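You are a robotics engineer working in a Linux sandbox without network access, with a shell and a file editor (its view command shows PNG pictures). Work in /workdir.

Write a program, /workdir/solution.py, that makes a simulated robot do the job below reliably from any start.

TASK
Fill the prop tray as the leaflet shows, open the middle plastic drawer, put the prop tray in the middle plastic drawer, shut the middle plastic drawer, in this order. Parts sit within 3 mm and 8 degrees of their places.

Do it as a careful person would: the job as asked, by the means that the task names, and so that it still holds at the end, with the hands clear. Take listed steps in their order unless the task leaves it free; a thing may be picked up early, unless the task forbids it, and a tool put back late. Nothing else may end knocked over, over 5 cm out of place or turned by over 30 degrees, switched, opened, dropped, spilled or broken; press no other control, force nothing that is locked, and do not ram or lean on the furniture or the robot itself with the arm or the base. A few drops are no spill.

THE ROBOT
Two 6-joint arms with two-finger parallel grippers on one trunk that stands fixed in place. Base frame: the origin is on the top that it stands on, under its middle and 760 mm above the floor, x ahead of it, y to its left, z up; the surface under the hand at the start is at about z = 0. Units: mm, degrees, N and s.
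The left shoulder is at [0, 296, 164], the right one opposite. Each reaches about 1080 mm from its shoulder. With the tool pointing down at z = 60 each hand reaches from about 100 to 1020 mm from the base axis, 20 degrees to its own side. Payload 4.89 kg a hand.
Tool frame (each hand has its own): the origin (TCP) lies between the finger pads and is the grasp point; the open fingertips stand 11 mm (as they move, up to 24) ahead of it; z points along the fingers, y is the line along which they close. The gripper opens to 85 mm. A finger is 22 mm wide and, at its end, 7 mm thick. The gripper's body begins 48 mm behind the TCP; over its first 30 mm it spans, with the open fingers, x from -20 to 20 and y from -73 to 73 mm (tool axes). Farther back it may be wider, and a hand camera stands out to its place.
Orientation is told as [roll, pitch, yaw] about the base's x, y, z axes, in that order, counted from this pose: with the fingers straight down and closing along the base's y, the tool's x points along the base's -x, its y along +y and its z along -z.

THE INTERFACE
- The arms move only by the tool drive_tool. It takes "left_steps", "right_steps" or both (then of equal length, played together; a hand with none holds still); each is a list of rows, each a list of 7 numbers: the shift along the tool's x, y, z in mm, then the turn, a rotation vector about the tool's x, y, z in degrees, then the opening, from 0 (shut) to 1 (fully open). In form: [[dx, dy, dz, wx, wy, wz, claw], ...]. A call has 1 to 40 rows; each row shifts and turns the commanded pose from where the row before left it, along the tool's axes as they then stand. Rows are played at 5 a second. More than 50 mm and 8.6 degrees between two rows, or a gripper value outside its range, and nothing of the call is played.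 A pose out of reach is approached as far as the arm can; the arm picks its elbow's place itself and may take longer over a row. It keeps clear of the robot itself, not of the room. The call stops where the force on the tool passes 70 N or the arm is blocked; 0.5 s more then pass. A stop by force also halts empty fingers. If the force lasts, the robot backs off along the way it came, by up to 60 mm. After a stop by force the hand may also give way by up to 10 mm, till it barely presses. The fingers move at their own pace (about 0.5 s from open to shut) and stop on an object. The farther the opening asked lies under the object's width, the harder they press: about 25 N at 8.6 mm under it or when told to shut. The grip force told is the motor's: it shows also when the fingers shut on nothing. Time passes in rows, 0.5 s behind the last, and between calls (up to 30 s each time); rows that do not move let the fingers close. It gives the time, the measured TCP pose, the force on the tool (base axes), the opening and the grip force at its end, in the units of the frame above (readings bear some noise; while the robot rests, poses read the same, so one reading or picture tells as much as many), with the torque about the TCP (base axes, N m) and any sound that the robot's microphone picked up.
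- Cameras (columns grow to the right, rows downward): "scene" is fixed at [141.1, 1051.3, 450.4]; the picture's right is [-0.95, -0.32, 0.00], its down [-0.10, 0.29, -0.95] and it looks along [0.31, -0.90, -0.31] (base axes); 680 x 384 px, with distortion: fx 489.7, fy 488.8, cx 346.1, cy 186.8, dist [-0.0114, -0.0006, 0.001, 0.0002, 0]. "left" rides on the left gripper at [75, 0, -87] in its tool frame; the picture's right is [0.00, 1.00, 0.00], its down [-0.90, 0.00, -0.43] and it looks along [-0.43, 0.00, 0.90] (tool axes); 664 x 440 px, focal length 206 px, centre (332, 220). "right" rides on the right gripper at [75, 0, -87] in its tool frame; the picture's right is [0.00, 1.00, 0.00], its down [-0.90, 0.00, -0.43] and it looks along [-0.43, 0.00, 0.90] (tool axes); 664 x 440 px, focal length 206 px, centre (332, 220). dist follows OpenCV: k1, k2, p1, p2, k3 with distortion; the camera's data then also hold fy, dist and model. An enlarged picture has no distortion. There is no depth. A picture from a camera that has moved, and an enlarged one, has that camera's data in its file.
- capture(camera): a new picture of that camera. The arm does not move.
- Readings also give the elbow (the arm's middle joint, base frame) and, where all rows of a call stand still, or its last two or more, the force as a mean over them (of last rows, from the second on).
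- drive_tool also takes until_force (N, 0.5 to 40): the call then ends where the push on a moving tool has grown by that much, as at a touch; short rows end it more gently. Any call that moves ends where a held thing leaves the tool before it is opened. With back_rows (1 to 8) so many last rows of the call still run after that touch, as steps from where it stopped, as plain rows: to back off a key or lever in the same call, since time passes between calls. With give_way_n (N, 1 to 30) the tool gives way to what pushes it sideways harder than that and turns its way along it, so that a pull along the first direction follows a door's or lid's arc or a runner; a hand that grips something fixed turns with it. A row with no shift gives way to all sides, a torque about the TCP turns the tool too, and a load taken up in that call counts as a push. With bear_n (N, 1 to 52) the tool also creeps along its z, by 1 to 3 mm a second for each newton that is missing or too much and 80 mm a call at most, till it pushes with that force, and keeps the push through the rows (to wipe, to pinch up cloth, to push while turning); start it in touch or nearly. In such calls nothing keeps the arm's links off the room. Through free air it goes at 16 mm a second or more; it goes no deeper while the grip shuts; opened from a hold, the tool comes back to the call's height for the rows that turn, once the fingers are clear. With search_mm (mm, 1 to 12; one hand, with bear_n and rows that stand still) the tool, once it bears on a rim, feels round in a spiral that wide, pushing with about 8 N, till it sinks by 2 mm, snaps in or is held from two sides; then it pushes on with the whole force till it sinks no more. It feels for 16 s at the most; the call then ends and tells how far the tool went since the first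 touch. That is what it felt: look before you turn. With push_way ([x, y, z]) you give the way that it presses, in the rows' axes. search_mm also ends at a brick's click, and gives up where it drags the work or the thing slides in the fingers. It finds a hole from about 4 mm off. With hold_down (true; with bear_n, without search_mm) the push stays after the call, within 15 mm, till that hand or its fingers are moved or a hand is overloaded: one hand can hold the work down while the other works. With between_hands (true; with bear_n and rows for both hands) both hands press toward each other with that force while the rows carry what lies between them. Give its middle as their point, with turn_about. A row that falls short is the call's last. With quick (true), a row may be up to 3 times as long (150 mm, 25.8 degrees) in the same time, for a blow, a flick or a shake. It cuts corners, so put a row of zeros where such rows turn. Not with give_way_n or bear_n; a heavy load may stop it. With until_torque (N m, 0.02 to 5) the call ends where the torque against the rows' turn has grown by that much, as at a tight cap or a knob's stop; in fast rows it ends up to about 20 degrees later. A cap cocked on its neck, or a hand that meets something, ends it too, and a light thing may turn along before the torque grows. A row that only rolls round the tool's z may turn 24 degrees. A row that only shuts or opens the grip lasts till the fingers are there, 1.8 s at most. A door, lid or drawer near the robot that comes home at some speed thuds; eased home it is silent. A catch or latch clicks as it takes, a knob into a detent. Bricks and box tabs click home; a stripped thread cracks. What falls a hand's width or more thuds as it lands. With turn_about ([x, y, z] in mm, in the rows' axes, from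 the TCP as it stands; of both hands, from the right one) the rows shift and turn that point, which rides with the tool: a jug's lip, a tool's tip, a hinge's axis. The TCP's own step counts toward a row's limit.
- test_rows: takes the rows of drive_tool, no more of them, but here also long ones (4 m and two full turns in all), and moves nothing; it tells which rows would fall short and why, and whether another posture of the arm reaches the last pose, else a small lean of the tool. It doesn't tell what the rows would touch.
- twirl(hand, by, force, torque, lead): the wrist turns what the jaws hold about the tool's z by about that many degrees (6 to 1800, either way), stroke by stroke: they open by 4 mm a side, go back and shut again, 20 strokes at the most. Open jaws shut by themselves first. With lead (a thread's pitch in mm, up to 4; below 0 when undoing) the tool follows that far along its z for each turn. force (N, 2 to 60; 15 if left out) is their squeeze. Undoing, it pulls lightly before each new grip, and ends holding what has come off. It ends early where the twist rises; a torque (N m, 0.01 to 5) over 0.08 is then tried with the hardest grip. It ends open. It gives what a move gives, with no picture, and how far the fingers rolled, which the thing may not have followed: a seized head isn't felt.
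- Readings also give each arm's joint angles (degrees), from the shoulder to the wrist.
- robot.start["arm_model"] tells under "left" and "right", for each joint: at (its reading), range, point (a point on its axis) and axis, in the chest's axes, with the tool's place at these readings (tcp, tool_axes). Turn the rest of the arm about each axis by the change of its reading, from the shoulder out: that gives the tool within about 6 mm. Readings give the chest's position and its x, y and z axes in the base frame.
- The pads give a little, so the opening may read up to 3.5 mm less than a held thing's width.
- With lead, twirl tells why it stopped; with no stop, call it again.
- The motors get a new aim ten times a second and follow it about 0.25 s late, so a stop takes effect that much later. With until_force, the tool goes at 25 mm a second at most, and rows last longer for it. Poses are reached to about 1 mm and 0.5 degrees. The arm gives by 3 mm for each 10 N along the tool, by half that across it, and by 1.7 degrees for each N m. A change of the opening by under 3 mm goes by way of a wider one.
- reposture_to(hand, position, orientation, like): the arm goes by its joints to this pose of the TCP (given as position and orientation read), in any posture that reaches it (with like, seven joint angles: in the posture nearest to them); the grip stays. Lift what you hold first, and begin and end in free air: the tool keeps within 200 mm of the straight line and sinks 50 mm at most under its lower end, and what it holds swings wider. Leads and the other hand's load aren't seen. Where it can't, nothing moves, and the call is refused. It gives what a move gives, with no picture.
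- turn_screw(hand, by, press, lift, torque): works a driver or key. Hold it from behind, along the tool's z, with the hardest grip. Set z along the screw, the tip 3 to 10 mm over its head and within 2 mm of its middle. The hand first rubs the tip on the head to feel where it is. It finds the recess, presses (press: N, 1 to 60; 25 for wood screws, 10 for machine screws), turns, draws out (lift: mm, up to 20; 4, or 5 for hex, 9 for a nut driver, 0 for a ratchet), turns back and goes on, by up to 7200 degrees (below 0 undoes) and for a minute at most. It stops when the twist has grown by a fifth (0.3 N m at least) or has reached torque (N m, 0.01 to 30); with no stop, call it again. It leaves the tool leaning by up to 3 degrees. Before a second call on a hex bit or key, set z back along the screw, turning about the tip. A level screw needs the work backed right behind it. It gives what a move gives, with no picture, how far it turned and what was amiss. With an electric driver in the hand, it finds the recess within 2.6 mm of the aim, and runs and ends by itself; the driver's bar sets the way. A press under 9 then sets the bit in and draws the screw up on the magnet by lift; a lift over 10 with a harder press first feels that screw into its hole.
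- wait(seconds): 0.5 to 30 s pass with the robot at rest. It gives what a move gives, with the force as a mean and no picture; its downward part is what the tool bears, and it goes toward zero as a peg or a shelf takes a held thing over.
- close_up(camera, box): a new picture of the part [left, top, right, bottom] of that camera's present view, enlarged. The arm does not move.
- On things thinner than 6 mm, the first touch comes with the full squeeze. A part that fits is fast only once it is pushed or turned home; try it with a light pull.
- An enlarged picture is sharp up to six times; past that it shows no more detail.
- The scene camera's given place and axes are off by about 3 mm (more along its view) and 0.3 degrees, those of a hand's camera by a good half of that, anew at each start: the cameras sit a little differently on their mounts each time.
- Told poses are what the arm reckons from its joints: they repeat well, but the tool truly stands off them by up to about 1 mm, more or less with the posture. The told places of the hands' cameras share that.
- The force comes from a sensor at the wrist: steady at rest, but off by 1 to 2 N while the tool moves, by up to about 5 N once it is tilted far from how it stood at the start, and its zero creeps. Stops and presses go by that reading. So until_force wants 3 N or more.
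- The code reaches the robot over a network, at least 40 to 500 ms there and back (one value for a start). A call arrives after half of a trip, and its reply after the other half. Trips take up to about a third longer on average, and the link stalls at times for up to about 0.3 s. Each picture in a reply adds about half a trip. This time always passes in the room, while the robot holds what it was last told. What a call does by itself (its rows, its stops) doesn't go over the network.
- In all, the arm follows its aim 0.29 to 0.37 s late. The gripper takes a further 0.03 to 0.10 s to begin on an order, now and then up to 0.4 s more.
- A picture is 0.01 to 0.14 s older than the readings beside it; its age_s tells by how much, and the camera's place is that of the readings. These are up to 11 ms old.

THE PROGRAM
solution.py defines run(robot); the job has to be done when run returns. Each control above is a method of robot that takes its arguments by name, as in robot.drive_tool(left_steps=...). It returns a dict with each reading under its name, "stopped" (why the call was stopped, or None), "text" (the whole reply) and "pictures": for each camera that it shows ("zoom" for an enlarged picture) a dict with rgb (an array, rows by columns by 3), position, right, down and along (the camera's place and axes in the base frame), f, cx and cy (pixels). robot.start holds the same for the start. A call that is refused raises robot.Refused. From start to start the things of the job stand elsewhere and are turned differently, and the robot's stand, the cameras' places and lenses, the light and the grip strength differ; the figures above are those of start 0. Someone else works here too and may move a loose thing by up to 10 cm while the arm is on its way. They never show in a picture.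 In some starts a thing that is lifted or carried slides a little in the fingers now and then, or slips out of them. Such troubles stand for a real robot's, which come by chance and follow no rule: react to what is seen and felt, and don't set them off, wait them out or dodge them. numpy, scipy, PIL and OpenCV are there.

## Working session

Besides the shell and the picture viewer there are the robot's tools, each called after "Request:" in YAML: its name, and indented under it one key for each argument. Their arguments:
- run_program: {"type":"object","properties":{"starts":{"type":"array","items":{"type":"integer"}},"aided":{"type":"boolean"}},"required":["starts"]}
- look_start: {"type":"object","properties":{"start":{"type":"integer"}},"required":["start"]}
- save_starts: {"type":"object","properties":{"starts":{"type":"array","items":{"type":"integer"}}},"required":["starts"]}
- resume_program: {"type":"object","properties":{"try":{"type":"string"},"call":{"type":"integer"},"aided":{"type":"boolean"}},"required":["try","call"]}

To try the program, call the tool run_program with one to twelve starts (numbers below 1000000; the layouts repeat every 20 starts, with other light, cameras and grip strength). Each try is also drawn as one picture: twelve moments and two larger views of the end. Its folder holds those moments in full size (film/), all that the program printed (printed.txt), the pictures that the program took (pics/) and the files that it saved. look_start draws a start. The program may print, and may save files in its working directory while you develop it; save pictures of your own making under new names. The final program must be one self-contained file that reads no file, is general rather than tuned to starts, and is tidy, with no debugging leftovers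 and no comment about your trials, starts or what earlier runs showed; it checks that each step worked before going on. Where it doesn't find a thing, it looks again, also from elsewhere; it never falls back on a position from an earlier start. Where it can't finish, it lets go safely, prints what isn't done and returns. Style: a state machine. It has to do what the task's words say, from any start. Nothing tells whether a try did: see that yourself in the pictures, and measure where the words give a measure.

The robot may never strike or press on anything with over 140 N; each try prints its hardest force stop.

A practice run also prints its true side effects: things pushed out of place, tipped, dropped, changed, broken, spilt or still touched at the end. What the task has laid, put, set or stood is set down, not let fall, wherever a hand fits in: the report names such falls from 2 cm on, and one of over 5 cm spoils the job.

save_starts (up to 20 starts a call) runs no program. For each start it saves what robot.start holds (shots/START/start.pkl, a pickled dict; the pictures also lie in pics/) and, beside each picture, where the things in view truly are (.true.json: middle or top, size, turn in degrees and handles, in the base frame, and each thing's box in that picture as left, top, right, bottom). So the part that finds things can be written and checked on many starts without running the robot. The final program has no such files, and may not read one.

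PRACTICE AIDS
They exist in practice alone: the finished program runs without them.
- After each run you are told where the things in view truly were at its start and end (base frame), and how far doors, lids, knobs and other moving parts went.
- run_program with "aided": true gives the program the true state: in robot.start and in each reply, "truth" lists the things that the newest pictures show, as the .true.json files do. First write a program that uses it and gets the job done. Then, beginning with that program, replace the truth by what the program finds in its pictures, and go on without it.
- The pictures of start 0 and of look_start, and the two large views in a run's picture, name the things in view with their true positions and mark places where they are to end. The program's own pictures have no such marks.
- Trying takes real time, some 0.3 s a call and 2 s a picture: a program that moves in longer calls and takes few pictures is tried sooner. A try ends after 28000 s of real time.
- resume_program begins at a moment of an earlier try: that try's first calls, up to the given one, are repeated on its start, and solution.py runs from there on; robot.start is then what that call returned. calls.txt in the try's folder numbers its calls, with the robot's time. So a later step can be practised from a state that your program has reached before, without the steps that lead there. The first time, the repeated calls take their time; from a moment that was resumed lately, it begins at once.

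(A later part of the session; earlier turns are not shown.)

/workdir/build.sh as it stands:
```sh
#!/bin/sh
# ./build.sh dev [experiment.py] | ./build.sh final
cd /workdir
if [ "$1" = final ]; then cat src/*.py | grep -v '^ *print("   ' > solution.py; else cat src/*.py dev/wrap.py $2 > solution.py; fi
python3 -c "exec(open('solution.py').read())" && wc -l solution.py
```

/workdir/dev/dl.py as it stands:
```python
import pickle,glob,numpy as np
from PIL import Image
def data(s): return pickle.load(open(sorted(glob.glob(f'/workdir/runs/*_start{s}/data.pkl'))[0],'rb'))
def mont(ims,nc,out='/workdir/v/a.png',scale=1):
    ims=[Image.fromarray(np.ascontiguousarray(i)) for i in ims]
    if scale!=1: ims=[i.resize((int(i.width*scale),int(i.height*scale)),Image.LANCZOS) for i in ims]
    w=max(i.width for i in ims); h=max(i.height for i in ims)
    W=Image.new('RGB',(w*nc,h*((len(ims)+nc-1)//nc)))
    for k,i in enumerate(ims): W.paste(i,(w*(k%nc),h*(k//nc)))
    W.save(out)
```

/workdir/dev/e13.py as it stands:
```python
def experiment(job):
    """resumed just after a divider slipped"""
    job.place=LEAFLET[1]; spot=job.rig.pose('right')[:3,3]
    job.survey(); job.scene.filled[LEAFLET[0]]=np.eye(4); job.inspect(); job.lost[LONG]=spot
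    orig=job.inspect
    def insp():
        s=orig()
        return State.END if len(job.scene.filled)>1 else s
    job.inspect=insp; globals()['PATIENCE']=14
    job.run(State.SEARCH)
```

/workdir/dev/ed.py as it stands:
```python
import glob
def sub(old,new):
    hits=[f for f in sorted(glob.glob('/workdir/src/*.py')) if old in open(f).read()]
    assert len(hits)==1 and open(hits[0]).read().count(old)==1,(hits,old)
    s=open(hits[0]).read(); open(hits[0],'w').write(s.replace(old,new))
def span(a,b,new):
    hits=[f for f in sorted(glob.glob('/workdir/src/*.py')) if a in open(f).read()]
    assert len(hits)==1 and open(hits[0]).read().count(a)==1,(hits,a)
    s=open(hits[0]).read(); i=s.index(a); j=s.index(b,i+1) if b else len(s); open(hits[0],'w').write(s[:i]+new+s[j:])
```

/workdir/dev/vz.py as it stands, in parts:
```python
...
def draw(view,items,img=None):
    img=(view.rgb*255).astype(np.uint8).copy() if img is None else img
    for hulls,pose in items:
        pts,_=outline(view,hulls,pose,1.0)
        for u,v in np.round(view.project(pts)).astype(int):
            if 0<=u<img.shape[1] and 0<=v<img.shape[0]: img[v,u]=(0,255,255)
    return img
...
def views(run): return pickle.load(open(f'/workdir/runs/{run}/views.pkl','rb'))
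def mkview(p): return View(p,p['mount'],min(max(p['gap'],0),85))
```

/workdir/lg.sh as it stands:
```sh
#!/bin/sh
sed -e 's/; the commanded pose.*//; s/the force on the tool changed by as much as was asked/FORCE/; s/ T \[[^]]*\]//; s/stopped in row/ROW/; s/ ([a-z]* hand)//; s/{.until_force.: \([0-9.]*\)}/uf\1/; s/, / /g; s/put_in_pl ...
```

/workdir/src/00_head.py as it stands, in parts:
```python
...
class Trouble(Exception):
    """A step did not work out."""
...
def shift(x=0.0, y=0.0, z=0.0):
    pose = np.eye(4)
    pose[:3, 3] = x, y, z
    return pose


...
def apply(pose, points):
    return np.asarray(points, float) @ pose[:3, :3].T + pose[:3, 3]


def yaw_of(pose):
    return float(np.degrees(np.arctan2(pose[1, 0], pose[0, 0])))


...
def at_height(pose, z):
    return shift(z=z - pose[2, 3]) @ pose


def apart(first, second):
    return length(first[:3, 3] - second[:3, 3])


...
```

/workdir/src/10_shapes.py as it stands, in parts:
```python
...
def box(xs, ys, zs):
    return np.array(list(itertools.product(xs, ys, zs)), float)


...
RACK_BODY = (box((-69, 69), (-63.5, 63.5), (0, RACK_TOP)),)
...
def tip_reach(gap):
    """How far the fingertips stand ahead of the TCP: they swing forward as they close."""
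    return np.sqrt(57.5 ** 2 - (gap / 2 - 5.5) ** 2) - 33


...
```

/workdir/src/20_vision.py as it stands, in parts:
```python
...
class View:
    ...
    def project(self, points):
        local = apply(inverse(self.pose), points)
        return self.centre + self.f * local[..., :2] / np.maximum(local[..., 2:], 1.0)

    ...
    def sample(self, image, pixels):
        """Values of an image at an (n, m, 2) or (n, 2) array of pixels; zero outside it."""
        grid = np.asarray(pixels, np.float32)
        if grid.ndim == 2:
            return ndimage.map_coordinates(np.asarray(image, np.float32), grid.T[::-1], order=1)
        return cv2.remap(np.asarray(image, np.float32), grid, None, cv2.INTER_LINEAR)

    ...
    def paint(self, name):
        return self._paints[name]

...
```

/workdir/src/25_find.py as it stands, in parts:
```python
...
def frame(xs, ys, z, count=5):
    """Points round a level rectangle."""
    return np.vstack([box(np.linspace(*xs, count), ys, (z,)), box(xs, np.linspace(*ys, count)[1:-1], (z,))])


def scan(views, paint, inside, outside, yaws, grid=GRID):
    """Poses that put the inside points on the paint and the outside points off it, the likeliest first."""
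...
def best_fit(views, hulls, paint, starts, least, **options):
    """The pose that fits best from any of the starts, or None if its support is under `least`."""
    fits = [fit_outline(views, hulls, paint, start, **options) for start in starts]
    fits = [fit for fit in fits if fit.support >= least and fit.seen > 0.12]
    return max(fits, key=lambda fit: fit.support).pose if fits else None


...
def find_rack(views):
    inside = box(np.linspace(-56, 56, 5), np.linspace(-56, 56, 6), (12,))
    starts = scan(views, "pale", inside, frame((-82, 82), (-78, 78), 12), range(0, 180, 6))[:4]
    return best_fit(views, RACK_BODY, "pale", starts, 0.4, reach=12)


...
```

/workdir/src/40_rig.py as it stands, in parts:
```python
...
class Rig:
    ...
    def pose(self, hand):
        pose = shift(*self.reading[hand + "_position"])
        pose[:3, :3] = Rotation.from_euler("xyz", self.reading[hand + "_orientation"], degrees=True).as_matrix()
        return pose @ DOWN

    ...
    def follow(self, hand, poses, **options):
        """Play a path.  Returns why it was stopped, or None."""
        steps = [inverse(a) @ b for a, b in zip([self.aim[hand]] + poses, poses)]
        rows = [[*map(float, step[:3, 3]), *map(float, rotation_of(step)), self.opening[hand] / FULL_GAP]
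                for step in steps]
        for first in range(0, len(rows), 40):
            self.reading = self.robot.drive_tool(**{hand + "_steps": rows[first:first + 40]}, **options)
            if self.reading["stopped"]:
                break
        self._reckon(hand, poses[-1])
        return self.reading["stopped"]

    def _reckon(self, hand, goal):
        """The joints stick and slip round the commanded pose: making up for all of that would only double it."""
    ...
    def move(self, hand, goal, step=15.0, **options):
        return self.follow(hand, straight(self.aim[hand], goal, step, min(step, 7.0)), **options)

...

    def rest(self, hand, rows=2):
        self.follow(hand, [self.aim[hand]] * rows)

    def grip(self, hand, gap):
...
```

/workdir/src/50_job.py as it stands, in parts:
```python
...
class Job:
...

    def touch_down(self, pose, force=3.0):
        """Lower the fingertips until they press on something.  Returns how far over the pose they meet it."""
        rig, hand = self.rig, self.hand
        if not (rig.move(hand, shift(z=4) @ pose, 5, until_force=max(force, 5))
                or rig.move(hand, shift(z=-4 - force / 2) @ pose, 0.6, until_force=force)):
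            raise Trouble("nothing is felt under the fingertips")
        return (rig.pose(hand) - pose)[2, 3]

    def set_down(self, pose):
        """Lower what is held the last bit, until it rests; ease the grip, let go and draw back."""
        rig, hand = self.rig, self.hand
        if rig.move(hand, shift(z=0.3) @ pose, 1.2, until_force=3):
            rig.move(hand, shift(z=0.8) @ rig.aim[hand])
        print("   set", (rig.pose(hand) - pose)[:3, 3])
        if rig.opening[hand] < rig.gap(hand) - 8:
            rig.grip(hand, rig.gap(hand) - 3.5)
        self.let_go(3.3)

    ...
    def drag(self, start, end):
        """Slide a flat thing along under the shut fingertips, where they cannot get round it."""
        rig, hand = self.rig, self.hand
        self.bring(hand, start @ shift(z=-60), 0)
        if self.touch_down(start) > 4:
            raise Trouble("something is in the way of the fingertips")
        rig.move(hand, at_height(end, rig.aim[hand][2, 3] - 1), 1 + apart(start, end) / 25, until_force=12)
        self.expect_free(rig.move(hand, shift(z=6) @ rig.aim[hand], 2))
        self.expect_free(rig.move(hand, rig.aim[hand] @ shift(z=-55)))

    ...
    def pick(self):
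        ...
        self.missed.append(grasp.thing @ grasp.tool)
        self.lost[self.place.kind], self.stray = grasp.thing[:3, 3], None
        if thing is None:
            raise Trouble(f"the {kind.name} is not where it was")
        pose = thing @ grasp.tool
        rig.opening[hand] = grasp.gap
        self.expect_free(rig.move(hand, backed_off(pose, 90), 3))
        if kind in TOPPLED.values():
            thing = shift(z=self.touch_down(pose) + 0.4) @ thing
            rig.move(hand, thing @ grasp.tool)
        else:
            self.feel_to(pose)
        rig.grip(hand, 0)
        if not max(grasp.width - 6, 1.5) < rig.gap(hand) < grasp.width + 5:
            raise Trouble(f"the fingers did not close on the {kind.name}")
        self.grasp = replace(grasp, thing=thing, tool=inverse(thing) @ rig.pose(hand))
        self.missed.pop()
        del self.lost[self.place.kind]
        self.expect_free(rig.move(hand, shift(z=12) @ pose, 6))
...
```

```bash
cd /workdir && cat src/20_vision.py
```

```text
# ---------------------------------------------------------------- pictures

MOUNT = shift(75, 0, -87.5) @ turn(y=-25.5) @ turn(z=90)  # a hand camera in its tool's frame
LENS_F, LENS_CENTRE = 206.0, np.array([332.0, 220.0])


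def between(values, low, high):
    return (values > low) & (values < high)


class View:
    """A picture from a hand camera; `mount` is where that camera truly sits on the tool."""

    def __init__(self, picture, mount=MOUNT, gap=FULL_GAP):
        told = shift(*picture["position"])
        told[:3, :3] = np.column_stack([picture["right"], picture["down"], picture["along"]])
        self.tool = told @ inverse(MOUNT)
        self.pose = self.tool @ mount
        self.f = picture["f"]
        self.centre = np.array([picture["cx"], picture["cy"]]) - 0.5
        self.rgb = cv2.GaussianBlur(np.asarray(picture["rgb"], np.float32) / 255, (0, 0), 0.8)
        self.shape = self.rgb.shape[:2]
        self.tint = self.rgb - 0.9 * self.rgb.mean(axis=2, keepdims=True)
        red, _, blue = cv2.split(self.rgb)
        self.shades = {"redness": np.log(red + 0.08), "blueness": np.log(blue + 0.08), "coolness": 2 * (blue - red)}
        self.open = ~self._gripper_mask(gap)
        self._paints = self._classify()

    def project(self, points):
        local = apply(inverse(self.pose), points)
        return self.centre + self.f * local[..., :2] / np.maximum(local[..., 2:], 1.0)

    def lift(self, pixels, z):
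        """Where the rays of these pixels meet the level z."""
        slopes = (np.asarray(pixels, float) - self.centre) / self.f
        rays = slopes @ self.pose[:3, :2].T + self.pose[:3, 2]
        return self.pose[:3, 3] + rays * (z - self.pose[2, 3]) / np.minimum(rays[..., 2:], -1e-3)

    def sample(self, image, pixels):
        """Values of an image at an (n, m, 2) or (n, 2) array of pixels; zero outside it."""
        grid = np.asarray(pixels, np.float32)
        if grid.ndim == 2:
            return ndimage.map_coordinates(np.asarray(image, np.float32), grid.T[::-1], order=1)
        return cv2.remap(np.asarray(image, np.float32), grid, None, cv2.INTER_LINEAR)

    def cover(self, hulls, pose=np.eye(4), grow=0):
        """The pixels that these convex pieces cover."""
        mask = np.zeros(self.shape, np.uint8)
        for hull in hulls:
            corners = np.clip(self.project(apply(pose, hull)), -2e4, 2e4)
            polygon = cv2.convexHull(np.round(corners).astype(np.int32))
            cv2.fillConvexPoly(mask, polygon, 1)
            if grow:
                cv2.polylines(mask, [polygon], True, 1, 2 * int(grow) + 1)
        return mask > 0

    def paint(self, name):
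        return self._paints[name]

    def _gripper_mask(self, gap):
        tip, half = tip_reach(gap), gap / 2
        back = np.vstack([box((-8, 8), (half, half + 13), (tip - 7,)), box((-12, 12), (half, half + 16), (tip - 38,))])
        links = np.vstack([box((-20, 20), (half, half + 34), (tip - 39,)), box((-20, 20), (8, 75), (-70,))])
        pieces = [*finger_pads(gap), back, links, back * (1, -1, 1), links * (1, -1, 1),
                  box((-20, 25), (-40, 40), (-54, -70))]
        return self.cover(pieces, self.tool, 2 + self.f / 150)

    def _classify(self):
        """Colour classes, judged against the table top nearby, since light and cameras differ."""
        hue, sat, val = cv2.split(cv2.cvtColor(self.rgb, cv2.COLOR_RGB2HSV))
        hue = wrap(hue - 140) + 140
        plain = between(hue, 28.5, 40) & between(sat, 0.5, 0.86) & (val > 0.25) & self.open
        d_hue, d_sat, d_val = (hue - self._local_mean(hue, plain, 33.5), sat - self._local_mean(sat, plain, 0.68),
                               val / self._local_mean(val, plain, 0.67))
        d_hue = np.where((val > 0.97) & (d_hue > 0), np.maximum(d_hue - 4, 0), d_hue)
        green = between(hue, 62, 175) & (sat > 0.3) & (val > 0.06)
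        orange = between(d_hue, -20, -4.5) & (sat > 0.76) & (d_val > 0.4)
        table = between(d_hue, -6.5, 6) & (d_sat > -0.2) & (d_val > 0.25) & ~orange
        return {
            "table": table,
            "thing": ~table,
            "carrot": orange | green,
            "red": between(hue, -18, 13) & (sat > 0.55) & (d_val > 0.25),
            "yellow": between(d_hue, 5, 28) & (sat > 0.8) & (d_val > 0.45),
            "lid": between(d_hue, 2.5, 70) & between(sat, 0.25, 0.8) & ((d_val > 1.06) | between(d_hue, 7, 35)),
            "blue": between(hue, 195, 224) & (sat > 0.55) & (d_val > 0.12),
            "violet": between(hue, 226, 300) & (sat > 0.3) & (val > 0.04),
            "slate": (d_val < 0.92) & ((sat < 0.36) | (between(hue, 160, 226) & (sat < 0.55))),
            "pale": (d_sat < -0.14) & (d_val > 0.5),
            "white": (sat < 0.3) & (d_val > 0.62),
            "finger": (sat * d_val < 0.42) & (d_val < 0.75),
        }

    def _local_mean(self, channel, where, usual):
        def spread(image):
            return cv2.GaussianBlur(cv2.resize(image, (83, 55), interpolation=cv2.INTER_AREA), (0, 0), self.f / 50)
        weight = where.astype(np.float32)
        typical = np.median(channel[where]) if where.sum() > 500 else usual
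        mean = (spread(channel * weight) + 0.02 * typical) / (spread(weight) + 0.02)
        return cv2.resize(mean.astype(np.float32), self.shape[::-1])


# ---------------------------------------------------------------- fitting outlines

@dataclass
class Fit:
    pose: np.ndarray
    support: float  # the share of the visible outline that lies on an edge in the pictures
    seen: float     # the share of the outline that is visible


def outline(view, hulls, pose, spacing=2.0):
    """Points on the outline of convex pieces, with the outward normals in the picture."""
    polygons, found = [], []
    for hull in hulls:
        points = apply(pose, hull)
        pixels = view.project(points)
        order = cv2.convexHull(pixels.astype(np.float32), returnPoints=False).ravel()
        points, pixels = points[order], pixels[order]
        sides = np.roll(pixels, -1, axis=0) - pixels
        spans = np.linalg.norm(sides, axis=1) + 1e-9
        normals = sides[:, ::-1] * (1, -1) / spans[:, None]
        ends = np.cumsum(spans)
        step = max(spacing * view.f / length(points.mean(0) - view.pose[:3, 3]), 1.5, ends[-1] / 600)
        marks = np.arange(step / 2, ends[-1], step)
        side = np.searchsorted(ends, marks)
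        share = 1 - (ends[side] - marks) / spans[side]
        found.append((points[side] + share[:, None] * (np.roll(points, -1, axis=0) - points)[side], normals[side]))
        polygons.append((normals, np.sum(normals * pixels, axis=1)))
    kept = []
    for index, (points, normals) in enumerate(found):
        beside = view.project(points) + 0.3 * normals
        free = np.ones(len(points), bool)
        for walls, offsets in polygons[:index] + polygons[index + 1:]:
            free &= (beside @ walls.T - offsets).max(axis=1, initial=-1) > 0
        kept.append((points[free], normals[free]))
    return np.vstack([k[0] for k in kept]), np.vstack([k[1] for k in kept])


def peak_of(curves):
    """Where each row has its highest point, finer than a sample."""
    rows = np.arange(len(curves))
    best = 1 + np.argmax(curves[:, 1:-1], axis=1)
    before, at, after = (curves[rows, best + k] for k in (-1, 0, 1))
    return best + np.clip(0.5 * (after - before) / np.maximum(2 * at - before - after, 1e-9), -0.5, 0.5)


def find_edges(view, paint, pixels, normals, reach):
    """How far along each normal the paint ends, in pixels, and whether it does so within reach."""
    steps = np.arange(-np.ceil(reach) - 5, np.ceil(reach) + 5.1, 0.5)
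    lines = pixels[:, None] + steps[:, None] * normals[:, None]
    rows = np.arange(len(pixels))
    nearness = np.clip(1 - 0.4 * (steps / reach) ** 2, 0, None) * (np.abs(steps) < reach + 1)
    if paint in view.shades:
        fall = -ndimage.gaussian_filter1d(view.sample(view.shades[paint], lines), 1.2, axis=1, order=1)
        return steps[0] + peak_of(fall * nearness) / 2, (fall * nearness).max(axis=1) > 0.008
    fall = -ndimage.gaussian_filter1d(view.sample(view.paint(paint), lines), 4, axis=1, order=1, mode="nearest")
    rough = np.argmax(fall * nearness, axis=1)
    change = np.linalg.norm(ndimage.gaussian_filter1d(view.sample(view.tint, lines), 1.2, axis=1, order=1), axis=2)
    window = np.exp(-((steps - steps[rough][:, None]) / 3.5) ** 4)
    return steps[0] + peak_of(change * window) / 2, fall[rows, rough] > 0.05


ON_TABLE = (30, 30, 0, 0, 0, 30)  # how far a pose may be off: along, then about its own x, y and z


def fit_outline(views, hulls, paint, start, slack=ON_TABLE, reach=8.0, hidden=(), within=0.8, above=-np.inf):
    """Move a shape from its start pose until its outline lies on the edges in the views.

    Left out are the parts that the `hidden` hulls cover and those lower than `above` in the shape's frame.
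    """
    scale = np.array(slack, float) * (1, 1, 1, *np.radians([1, 1, 1]))
    usable = [view.open & ~view.cover(hidden, grow=2) for view in views]
    pose, total, support, seen = start, np.zeros(6), 0.0, 0.0
    for span in np.geomspace(reach, 1.5 * within, 5).repeat(2):
        slopes, misses, weights, good, visible, count = [], [], [], 0, 0, 0
        for view, mask in zip(views, usable):
            points, normals = outline(view, hulls, pose)
            pixels = view.project(points)
            count += len(points)
            keep = np.minimum(view.sample(mask, pixels - 4 * normals), view.sample(mask, pixels + 4 * normals)) > 0.99
            keep &= apply(inverse(pose), points)[:, 2] > above
            if not keep.any():
                continue
            points, normals, pixels = points[keep], normals[keep], pixels[keep]
            local = apply(inverse(view.pose), points)
            grain = np.maximum(local[:, 2], 20) / view.f
            offsets, found = find_edges(view, paint, pixels, normals, max(span / np.median(grain), 2.5))
            found &= view.sample(mask, pixels + (offsets[:, None] + 2) * normals) > 0.99
            outward = np.column_stack([normals, -np.sum(normals * local[:, :2], axis=1) / (grain * view.f)])
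            outward = outward @ view.pose[:3, :3].T @ pose[:3, :3]
            miss = offsets * grain
            slopes.append(np.hstack([outward, np.cross(apply(inverse(pose), points), outward)]) * scale)
            misses.append(miss)
            weights.append(found / (1 + (miss / np.maximum(span / 3, 0.7 * grain)) ** 2) ** 2 / (0.3 + grain ** 2))
            good += np.sum(found & (np.abs(miss) < np.maximum(within, 1.2 * grain)))
            visible += len(points)
        if visible < 8:
            return Fit(pose, 0.0, 0.0)
        slopes, misses, weights = np.vstack(slopes), np.hstack(misses), np.hstack(weights)
        step = np.linalg.solve((slopes.T * weights) @ slopes + np.eye(6), (slopes.T * weights) @ misses - total)
        total += step
        pose = pose @ shift(*(step * scale)[:3]) @ turn(*np.degrees(step * scale)[3:])
        support, seen = good / visible, visible / count
    return Fit(pose, float(support), float(seen))


FINGER_BOX = [202, 190, 462, 362]  # the part of a hand camera's view that shows the open fingers


def fit_mount(picture):
    """Where a camera truly sits on its tool, from a picture of the open fingers."""
    view = View(picture)
    backs = [box((-8, 16), (side * 49, side * 70), (-2, -30)) for side in (-1, 1)]
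    view.open = ~view.cover(backs, view.tool)
    view.open[int(view.project(apply(view.tool, (0, 0, -18)))[1]):] = False
    fit = fit_outline([view], finger_pads(FULL_GAP), "finger", view.tool, (3, 3, 3, 0, 0, 0.3), 5, within=0.3)
    return Fit(inverse(fit.pose) @ view.pose, fit.support, fit.seen)
```

```bash
cd /workdir && python3 - <<'E'
exec(open('dev/vz.py').read())
V=views('019_start25')
for k in (16,20,26,35): 
    r=V[k]['rack']; print(k, r[:3,3], yaw_of(r), [ (t['name'],t['centre'],t['yaw']) for t in V[k]['truth'] if 'rack' in t['name'] or 'short' in t['name']])
ims=[]
for k in (16,20,26):
    v=mkview(V[k]); ims.append(draw(v,[(RACK_BODY,V[k]['rack'])]))
mont(ims,3)
E
```

```text
16 [482.31  50.14   0.  ] 94.09302666653947 [('short divider', [548.0, 57.0, 22.0], -86.0)]
20 [482.31  50.14   0.  ] 94.09302666653947 [('short divider', [548.0, 57.0, 22.0], -86.0)]
26 [482.31  50.14   0.  ] 94.09302666653947 [('short divider', [548.0, 57.0, 22.0], -86.0)]
35 [482.31  50.14   0.  ] 94.09302666653947 [('short divider', [529.0, 60.0, 22.0], -83.0)]
```

View /workdir/v/a.png

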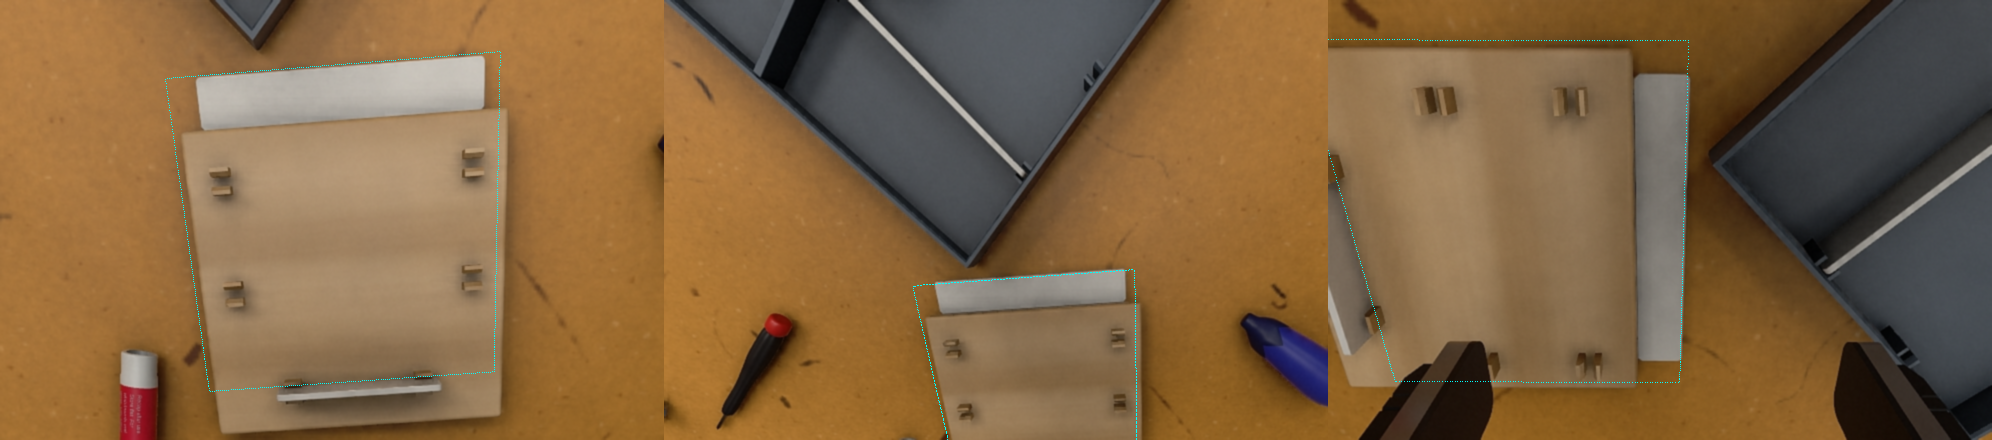

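```bash
cd /workdir && ls runs | tr '\n' ' '; python3 - <<'E'
exec(open('dev/vz.py').read())
import glob
for f in sorted(glob.glob('runs/01[2-9]*/views.pkl')):
    run=f.split('/')[1]; V=views(run)
    ks=[k for k in V if V[k]['who'].endswith('survey')][:4]
    if len(ks)<4: continue
    vs=[mkview(V[k]) for k in ks]; r=find_rack(vs)
    if r is None: print(run,None); continue
    out=[]
    for v in vs:
        px=v.project(apply(r,box(np.linspace(-50,50,9),(-22,22),(12,))))
        if v.sample(v.open,px).min()>.99:
            s=v.sample(cv2.cvtColor(v.rgb,cv2.COLOR_RGB2HSV)[...,1],px); out.append((round(float(np.median(s)),2),round(float(v.sample(v.paint('white'),px).mean()),2)))
    print(run,out)
E
```

```text
002_start8 003_start8 004_start8 005_start11 005_start12 005_start17 005_start2 005_start4 005_start9 006_start8 007_start4 007_start8 007_start9 008_start0 008_start1 008_start10 008_start13 008_start3 008_start5 008_start6 008_start7 009_start10 010_start10 011_start10 012_start3 012_start5 012_start6 012_start7 013_start7 014_start7 015_start20 015_start21 015_start22 015_start24 015_start28 015_start29 016_start4 017_start20 017_start21 017_start22 017_start24 017_start28 017_start29 018_start23 018_start25 018_start26 018_start27 018_start30 018_start31 018_start32 018_start33 019_start25 012_start3 [(0.4, 0.0), (0.35, 0.0), (0.44, 0.0), (0.41, 0.0)]
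012_start5 [(0.43, 0.0), (0.38, 0.0), (0.46, 0.0), (0.44, 0.0)]
012_start6 [(0.43, 0.0), (0.36, 0.0), (0.43, 0.0), (0.43, 0.0)]
012_start7 [(0.42, 0.0), (0.37, 0.0), (0.45, 0.0), (0.44, 0.0)]
015_start20 [(0.43, 0.0), (0.39, 0.0), (0.42, 0.0), (0.4, 0.0)]
015_start21 [(0.44, 0.0), (0.39, 0.0), (0.47, 0.0), (0.44, 0.0)]
015_start22 [(0.42, 0.0), (0.39, 0.0), (0.43, 0.0), (0.4, 0.0)]
015_start24 [(0.38, 0.0), (0.32, 0.0), (0.44, 0.0), (0.43, 0.0)]
015_start28 [(0.47, 0.0), (0.42, 0.0), (0.44, 0.0), (0.42, 0.0)]
015_start29 [(0.49, 0.0), (0.43, 0.0), (0.5, 0.0), (0.49, 0.0)]
017_start20 [(0.41, 0.0), (0.39, 0.0), (0.42, 0.0), (0.4, 0.0)]
017_start21 [(0.44, 0.0), (0.39, 0.0), (0.48, 0.0), (0.44, 0.0)]
017_start22 [(0.42, 0.0), (0.39, 0.0), (0.43, 0.0), (0.4, 0.0)]
017_start24 [(0.38, 0.0), (0.32, 0.0), (0.44, 0.0), (0.43, 0.0)]
017_start28 [(0.47, 0.0), (0.42, 0.0), (0.44, 0.0), (0.41, 0.0)]
017_start29 [(0.49, 0.0), (0.44, 0.0), (0.5, 0.0), (0.49, 0.0)]
018_start23 [(0.44, 0.0), (0.38, 0.0), (0.44, 0.0), (0.41, 0.0)]
018_start25 [(0.41, 0.0), (0.35, 0.0), (0.44, 0.0), (0.42, 0.0)]
018_start26 [(0.47, 0.0), (0.42, 0.0), (0.47, 0.0), (0.47, 0.0)]
018_start27 [(0.45, 0.0), (0.39, 0.0), (0.43, 0.0), (0.42, 0.0)]
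018_start30 [(0.45, 0.0), (0.4, 0.0), (0.46, 0.0), (0.45, 0.0)]
018_start31 [(0.38, 0.0), (0.33, 0.0), (0.45, 0.0), (0.43, 0.0)]
018_start32 [(0.45, 0.0), (0.4, 0.0), (0.44, 0.0), (0.4, 0.0)]
018_start33 [(0.45, 0.0), (0.39, 0.0), (0.47, 0.0), (0.45, 0.0)]
019_start25 [(0.37, 0.0), (0.34, 0.0), (0.4, 0.0), (0.38, 0.0)]
```

```bash
cd /workdir && python3 - <<'E'
exec(open('dev/ed.py').read())
sub('''            "pale": (d_sat < -0.14) & (d_val > 0.5),
''','''            "pale": (d_sat < -0.14) & (d_val > 0.5),
            "wood": (d_sat < -0.14) & (d_val > 0.5) & (sat > 0.22),
''')
sub('scan(views, "pale", inside, frame((-82','scan(views, "wood", inside, frame((-82')
sub('best_fit(views, RACK_BODY, "pale"','best_fit(views, RACK_BODY, "wood"')
sub('''        self._reckon(hand, poses[-1])
''','''        self._reckon(hand, self.pose(hand) if "bear_n" in options else poses[-1])
''')
sub('''    def rest(self, hand, rows=2):
        self.follow(hand, [self.aim[hand]] * rows)
''','''    def rest(self, hand, rows=2, **options):
        self.follow(hand, [self.aim[hand]] * rows, **options)
''')
span('    def touch_down(','    def set_down(','''    def touch_down(self, pose, force=4.0):
        """Lower the fingertips until they press on something.  Returns how far over the pose they meet it."""
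        self.rig.move(self.hand, shift(z=2) @ pose, 5, until_force=6)
        self.rig.rest(self.hand, 8, bear_n=force)
        return (self.rig.pose(self.hand) - pose)[2, 3]

''')
sub('''        rig.move(hand, at_height(end, rig.aim[hand][2, 3] - 1), 1 + apart(start, end) / 25, until_force=12)
''','''        rig.move(hand, at_height(end, rig.aim[hand][2, 3]), 1 + apart(start, end) / 25, bear_n=5)
''')
sub('''            thing = shift(z=self.touch_down(pose) + 0.4) @ thing
            rig.move(hand, thing @ grasp.tool)
''','''            felt = self.touch_down(pose)
            if felt > 5:
                raise Trouble("something is in the way of the fingertips")
            thing = shift(z=felt + 0.3 + tip_reach(grasp.width) - tip_reach(grasp.gap)) @ thing
            rig.move(hand, thing @ grasp.tool)
''')
E
./build.sh dev dev/e13.py
```

```text
1852 solution.py
```

Request:
resume_program:
  try: "018_start25"
  call: 49
  aided: true

```text
start 25: the program ran to its end; ended at 288 s after 87 calls; force stops 0; side effects: none; picture: runs/020_start25/film.png
truly, at the start (base frame, mm): prop tray middle [277.0, -7.0, 28.0], turned -132.0 degrees; long divider middle [458.0, 51.0, 22.0], turned -86.0 degrees; long divider middle [503.0, 54.0, 22.0], turned -86.0 degrees; short divider middle [548.0, 57.0, 22.0], turned -86.0 degrees; toy carrot middle [319.0, -376.0, 20.0], turned -4.0 degrees; toy eggplant middle [253.0, -190.0, 16.0], turned -16.0 degrees; toy pepper middle [584.0, -317.0, 22.0], turned -93.0 degrees; toy lemon middle [444.0, -429.0, 25.0], turned -179.0 degrees; flat wooden bar middle [581.0, -182.0, 8.0], turned -86.0 degrees; coffee pod middle [372.0, -261.0, 22.0], turned 126.0 degrees; toy carrot middle [361.0,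 299.0, 20.0], turned 104.0 degrees; toy eggplant middle [468.0, 225.0, 16.0], turned 57.0 degrees; toy lemon middle [400.0, 493.0, 25.0], turned -75.0 degrees; coffee pod middle [248.0, 382.0, 22.0], turned -36.0 degrees; middle plastic drawer middle [748.0, -438.0, 136.0], slid to 0.0 (shut 0.0, open 210.0); middle plastic drawer inside top [711.0, -408.0, 122.0], turned -129.0 degrees
truly, at the end (base frame, mm): prop tray middle [276.0, -7.0, 28.0], turned -132.0 degrees; long divider middle [282.0, 43.0, 14.0], turned -132.0 degrees; long divider middle [325.0, 4.0, 14.0], turned -132.0 degrees; short divider middle [550.0, 57.0, 22.0], turned -86.0 degrees; toy carrot middle [319.0, -376.0, 20.0], turned -4.0 degrees; toy eggplant middle [253.0, -190.0, 16.0], turned -16.0 degrees; toy pepper middle [584.0, -317.0, 22.0], turned -93.0 degrees; toy lemon middle [444.0, -429.0, 25.0], turned -179.0 degrees; flat wooden bar middle [581.0, -182.0, 8.0], turned -86.0 degrees; coffee pod middle [372.0, -261.0, 22.0], turned 126.0 degrees; toy carrot middle [361.0, 299.0, 20.0], turned 104.0 degrees; toy eggplant middle [468.0, 225.0, 16.0], turned 57.0 degrees; toy lemon middle [400.0, 493.0, 25.0], turned -75.0 degrees; coffee pod middle [248.0, 382.0, 22.0], turned -36.0 degrees; middle plastic drawer middle [748.0, -438.0, 136.0], slid to 0.0 (shut 0.0, open 210.0); middle plastic drawer inside top [711.0, -408.0, 122.0], turned -129.0 degrees
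truly, parts that move: middle plastic drawer slides from 0 (shut) to 210 (open) mm: 0 at the start, 0 to 0 on the way, 0 at the end
Not done: the short divider is not in its place; the eggplant is not in its place; the pepper is not in its place; the carrot is not in its place; the wooden bar is not in its place; the coffee pod is
```

```bash
cd /workdir; ./lg.sh 020_start25 190 | grep -v '^     off' | sed 's/experiment\///' | sed -n '28,125p'
```

```text
#23 143.3 search/hover/bring/travel r n7  [431.5 -31.1 200.1] [0.0 -0.1 0.0] F [-0.4 0.2 0.2] gap 85.1 0.1 
#24 pic search
   stray [(1.05 3 np.float64(427.5) np.float64(48.8) np.float64(1.5))]
   state PICK
   state SLIDE_CLEAR
   slide 35 94 [0. 0.]
#25 150.4 slide_clear/drag/bring/grip r n2  [431.4 -30.9 200.1] [0.0 -0.1 0.0] F [0.9 0.3 -0.3] gap 0.0 22.1 
#26 154.4 slide_clear/drag/bring/travel r n15  [427.1 48.5 87.8] [-0.1 0.0 93.9] F [0.1 0.2 0.0] gap 0.0 22.0 
#27 157.7 slide_clear/drag/touch_down r n12 uf6 [427.1 48.5 28.6] [-0.1 0.0 93.9] F [-0.3 0.2 0.4] gap 0.0 21.3 
#28 160.2 slide_clear/drag/touch_down r n8 {'bear_n': 4.0} [427.4 48.5 26.7] [-0.1 0.0 93.9] F [-0.1 0.4 3.6] gap 0.0 16.7 
#29 164.2 slide_clear/drag r n15 {'bear_n': 5} [424.8 84.6 26.7] [-0.2 0.1 93.9] F [0.1 -2.2 5.1] gap 0.0 16.6 
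#30 165.9 slide_clear/drag r n4  [424.4 84.7 31.4] [-0.1 0.0 93.9] F [1.0 -0.1 -0.8] gap 0.0 22.3 
#31 167.7 slide_clear/drag r n4  [424.5 84.5 85.9] [-0.1 0.0 93.9] F [0.1 -0.4 0.0] gap 0.0 22.3 
   state SEARCH
#32 169.6 search/hover/bring/grip r n2  [424.5 84.6 85.9] [-0.1 0.0 93.9] F [0.4 -0.4 -0.3] gap 85.1 0.2 
#33 172.0 search/hover/bring/travel r n7  [434.9 193.2 199.4] [0.4 0.0 93.9] F [0.9 -0.5 -0.3] gap 85.1 0.1 
#34 pic search ('long divider' [426.0 83.0 2.0] -86.0 90) ('short divider' [550.0 57.0 22.0] -86.0 0)
#35 174.8 search/hover/bring/travel r n7  [357.7 99.2 199.6] [0.4 -0.1 93.9] F [0.1 0.8 0.5] gap 85.1 0.1 
#36 pic search
#37 177.5 search/hover/bring/travel r n7  [476.7 79.0 200.1] [0.5 -0.1 93.9] F [0.2 0.7 -0.1] gap 85.1 0.0 
#38 pic search
   stray [(1.04 3 np.float64(425.6) np.float64(83.6) np.float64(1.5))]
   state PICK
   grasp long divider left 159 False 40 [426.  84.   2.] [50.  0. 23.]
#39 187.0 pick/bring/park/travel r n19  [401.3 -379.7 400.2] [0.2 0.3 0.1] F [0.6 0.6 0.2] gap 85.1 0.0 
#40 190.9 pick/bring/travel l n15  [422.0 133.6 100.2] [0.2 0.0 94.0] F [0.3 0.5 0.6] gap 85.1 0.0 
#41 pic pick/sight
   sight [-0.66 -0.84  0.2   0.99]
#42 193.1 pick l n4  [423.3 133.1 90.0] [0.2 0.1 94.0] F [0.6 0.3 0.1] gap 40.0 0.0 
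#43 196.6 pick/touch_down l n13 uf6 [423.4 133.2 25.7] [0.2 0.1 94.0] F [0.3 -0.2 -0.3] gap 40.0 0.0 
#44 199.2 pick/touch_down l n8 {'bear_n': 4.0} [423.3 133.2 22.4] [0.0 0.0 94.0] F [-1.0 0.1 3.6] gap 40.0 0.1 
#45 200.3 pick l n1  [423.1 133.0 23.4] [0.2 0.1 94.0] F [-0.1 -0.1 0.1] gap 40.0 0.0 
#46 202.0 pick/grip l n2  [422.5 133.0 24.3] [0.0 0.1 94.0] F [0.4 -1.0 2.7] gap 20.0 26.4 
#47 203.6 pick l n3  [422.2 133.1 36.3] [0.0 0.1 94.0] F [0.6 0.7 -0.6] gap 20.0 26.4 
#48 205.5 pick l n5  [422.4 133.4 109.7] [0.0 0.1 94.0] F [0.0 0.3 -0.1] gap 20.0 27.1 
   state HAND_OVER
#49 210.7 hand_over/travel l n21  [450.3 17.0 165.7] [-44.9 0.1 0.0] F [-0.6 -0.2 -0.3] gap 20.0 26.8 
#50 212.4 hand_over/grip r n2  [401.3 -379.5 399.9] [-0.1 0.2 0.1] F [0.2 -0.1 -0.3] gap 24.0 0.1 
#51 216.2 hand_over/travel r n14  [401.7 -71.4 220.8] [45.0 0.1 0.3] F [-1.3 1.6 -0.5] gap 24.4 0.0 
#52 220.5 hand_over r n17 uf5 [401.9 -14.9 164.2] [44.9 0.0 0.3] F [-0.9 1.4 -1.0] gap 24.0 0.1 
#53 222.1 hand_over/grip r n2  [401.9 -14.7 164.3] [45.0 0.0 0.4] F [-0.7 2.8 -0.3] gap 2.9 22.5 
#54 223.6 hand_over/grip l n2  [450.3 16.8 165.4] [-44.9 0.1 0.0] F [-0.1 -1.1 -0.1] gap 31.9 0.2 
#55 226.3 hand_over l n9  [449.9 79.8 229.3] [-44.9 0.1 0.0] F [0.4 -0.6 -0.5] gap 31.9 0.1 
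#56 230.3 hand_over/park/travel l n15  [379.8 430.0 399.6] [-0.2 -0.1 0.0] F [0.3 0.4 -0.3] gap 31.9 0.1 
   state SET_ASIDE
#57 233.1 set_aside/travel r n9  [387.3 -165.3 105.7] [0.0 0.1 0.1] F [0.0 0.7 -0.1] gap 2.9 21.7 
#58 236.7 set_aside/come_down/feel_to r n13 uf5.0 [386.9 -165.4 42.0] [0.0 0.1 0.0] F [0.2 0.2 -0.1] gap 2.9 22.2 
#59 239.7 set_aside/set_down r n13 uf3 [387.3 -165.2 31.6] [0.0 0.2 0.0] F [0.4 -0.2 0.2] gap 2.9 21.8 ROW 12: FORCE
#60 240.8 set_aside/set_down r n1  [387.3 -165.2 32.4] [0.0 0.1 0.0] F [-0.1 -0.3 0.2] gap 2.9 21.6 
   set [ 0.1  -0.2   6.04]
#61 242.4 set_aside/set_down/let_go/grip r n2  [387.3 -165.2 32.4] [0.0 0.1 0.0] F [-0.1 -0.1 0.3] gap 12.1 0.1 
#62 245.0 set_aside/set_down/let_go r n8  [387.0 -165.2 82.4] [0.1 0.1 0.0] F [-0.3 0.6 -0.5] gap 12.1 0.0 
   state PICK
   grasp long divider right 3 True 23 [ 385. -165.   10.] [-0.  0. 20.]
#63 247.1 pick/bring/grip r n2  [386.9 -165.3 82.2] [0.0 0.1 0.0] F [-0.1 0.1 -0.5] gap 85.1 0.0 
#64 248.8 pick/bring/travel r n4  [384.5 -165.1 99.4] [0.0 0.1 0.1] F [0.6 -0.1 -0.2] gap 85.1 0.1 
#65 pic pick/sight
   sight [-1.07  0.37 -0.06  1.  ]
#66 251.0 pick r n4  [383.9 -164.4 90.0] [0.0 0.1 0.0] F [0.8 0.3 -0.1] gap 22.9 0.1 
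#67 254.3 pick/feel_to r n12 uf5.0 [384.2 -164.5 29.7] [0.0 0.1 0.1] F [-0.1 0.0 -0.4] gap 22.9 0.1 
#68 255.8 pick/grip r n2  [384.2 -164.6 29.6] [0.0 0.1 0.1] F [0.0 -0.5 0.2] gap 2.9 21.7 
#69 257.4 pick r n3  [384.1 -164.4 41.7] [0.0 0.1 0.1] F [-0.3 0.8 -1.0] gap 2.9 21.8 
#70 259.3 pick r n5  [383.9 -164.3 109.8] [0.1 0.1 0.0] F [0.8 0.1 -0.9] gap 2.9 21.8 
   state PLACE
#71 262.2 put r n10  [306.2 27.3 160.0] [-0.2 0.0 47.9] F [0.1 -0.1 -0.7] gap 2.9 21.9 
#72 pic put/locate_tray ('long divider' [307.0 28.0 140.0] -132.0 180)
   tray [0.01 0.04 0.03 1.   0.94]
#73 264.6 put r n5  [283.1 44.0 95.0] [-0.2 0.0 47.9] F [-0.1 0.6 -0.3] gap 2.9 22.4 
#74 pic put/tool_in_part ('long divider' [284.0 45.0 76.0] -132.0 180)
   held long divider [ 1.63  0.03  0.   -0.   -0.    0.02  1.    0.36]
#75 266.6 put/slot_in/come_down/feel_to r n3 uf5.0 [282.0 42.5 81.5] [0.0 -3.2 48.1] F [0.0 0.4 0.1] gap 2.9 21.9 
#76 268.1 put/slot_in/come_down/feel_to r n3 uf5.0 [281.8 42.8 70.1] [0.0 -3.2 48.1] F [0.9 0.0 0.1] gap 2.9 22.0 
#77 269.5 put/slot_in/feel_to r n2 uf10 [282.1 43.0 61.2] [0.0 -3.2 48.1] F [0.7 0.6 0.1] gap 2.9 21.2 
#78 271.4 put/slot_in r n5 uf4 [282.1 43.0 51.8] [0.0 -3.1 48.1] F [-0.1 0.0 1.0] gap 2.9 21.6 
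#79 272.8 put/slot_in r n2  [281.1 41.3 52.0] [0.0 -3.2 48.1] F [-0.1 0.3 -0.2] gap 2.9 21.2 
#80 274.1 put/slot_in r n2  [280.2 41.1 51.9] [-0.1 -3.2 48.2] F [0.3 0.0 -0.3] gap 2.9 21.7 
#81 276.0 put/slot_in/feel_to r n5 uf5 [280.4 41.0 44.8] [0.0 -3.2 48.1] F [0.2 0.1 0.3] gap 2.9 21.8 
#82 279.4 put/slot_in r n12 uf6 [281.9 42.2 33.4] [0.2 0.1 48.1] F [1.3 0.4 3.9] gap 2.9 21.5 
   depth -0.2 0
#83 281.4 put/slot_in/let_go/grip r n2  [281.7 42.2 33.4] [0.2 0.1 48.1] F [0.0 0.0 0.1] gap 12.8 0.1 
#84 283.9 put/slot_in/let_go r n8  [281.6 42.1 81.2] [0.3 0.1 48.1] F [0.4 0.6 -0.1] gap 12.8 0.0 
   state INSPECT
#85 285.6 insp/inspect/go_over_tray/bring/grip r n2  [281.6 42.1 81.1] [-0.1 0.2 48.1] F [0.2 -0.1 -0.7] gap 85.1 0.1 
#86 287.8 insp/inspect/go_over_tray/bring/travel r n6  [305.9 27.9 159.5] [-0.1 0.0 48.1] F [0.5 -0.1 -0.8] gap 85.1 0.0 
#87 pic insp/inspect/locate_tray ('prop tray' [276.0 -7.0 28.0] -132.0 0) ('long divider' [282.0 43.0 14.0] -132.0 180)
   tray [ 0.41 -0.6   0.03  1.    1.  ]
   sits long divider [-0.01 -0.11 -0.26  0.98]
   sits long divider [-0.07  0.14 -0.03  0.98]
Not done: the short divider is not in its place; the eggplant is not in its place; the pepper is not in its place; the carrot is not in its place; the wooden bar is not in its place; the cof
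  cpu 18.371735099000002
```

View /workdir/runs/020_start25/film.png

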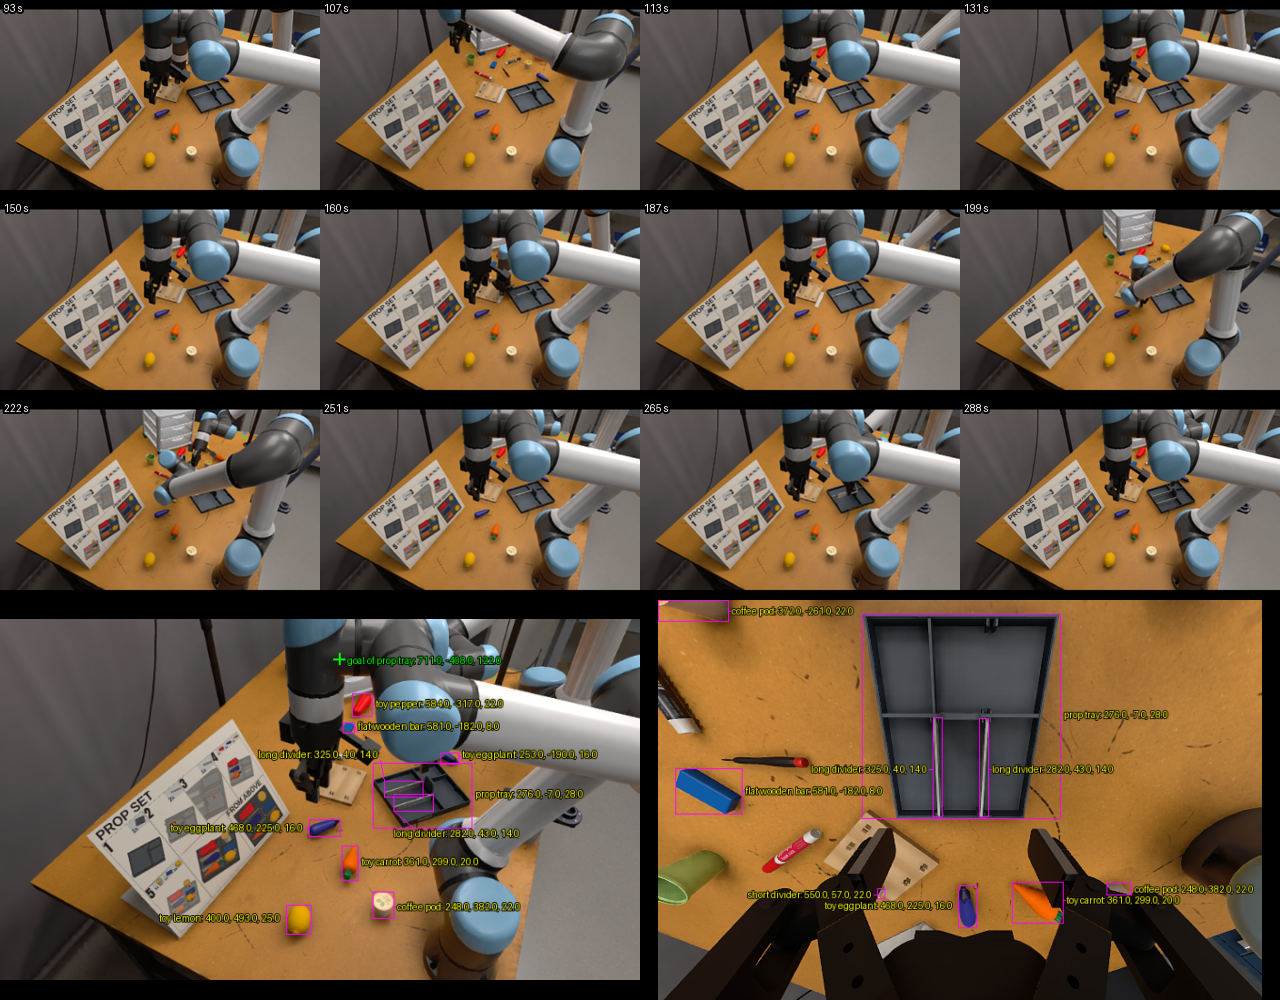

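```bash
cd /workdir && ./build.sh dev
```

```text
1842 solution.py
```

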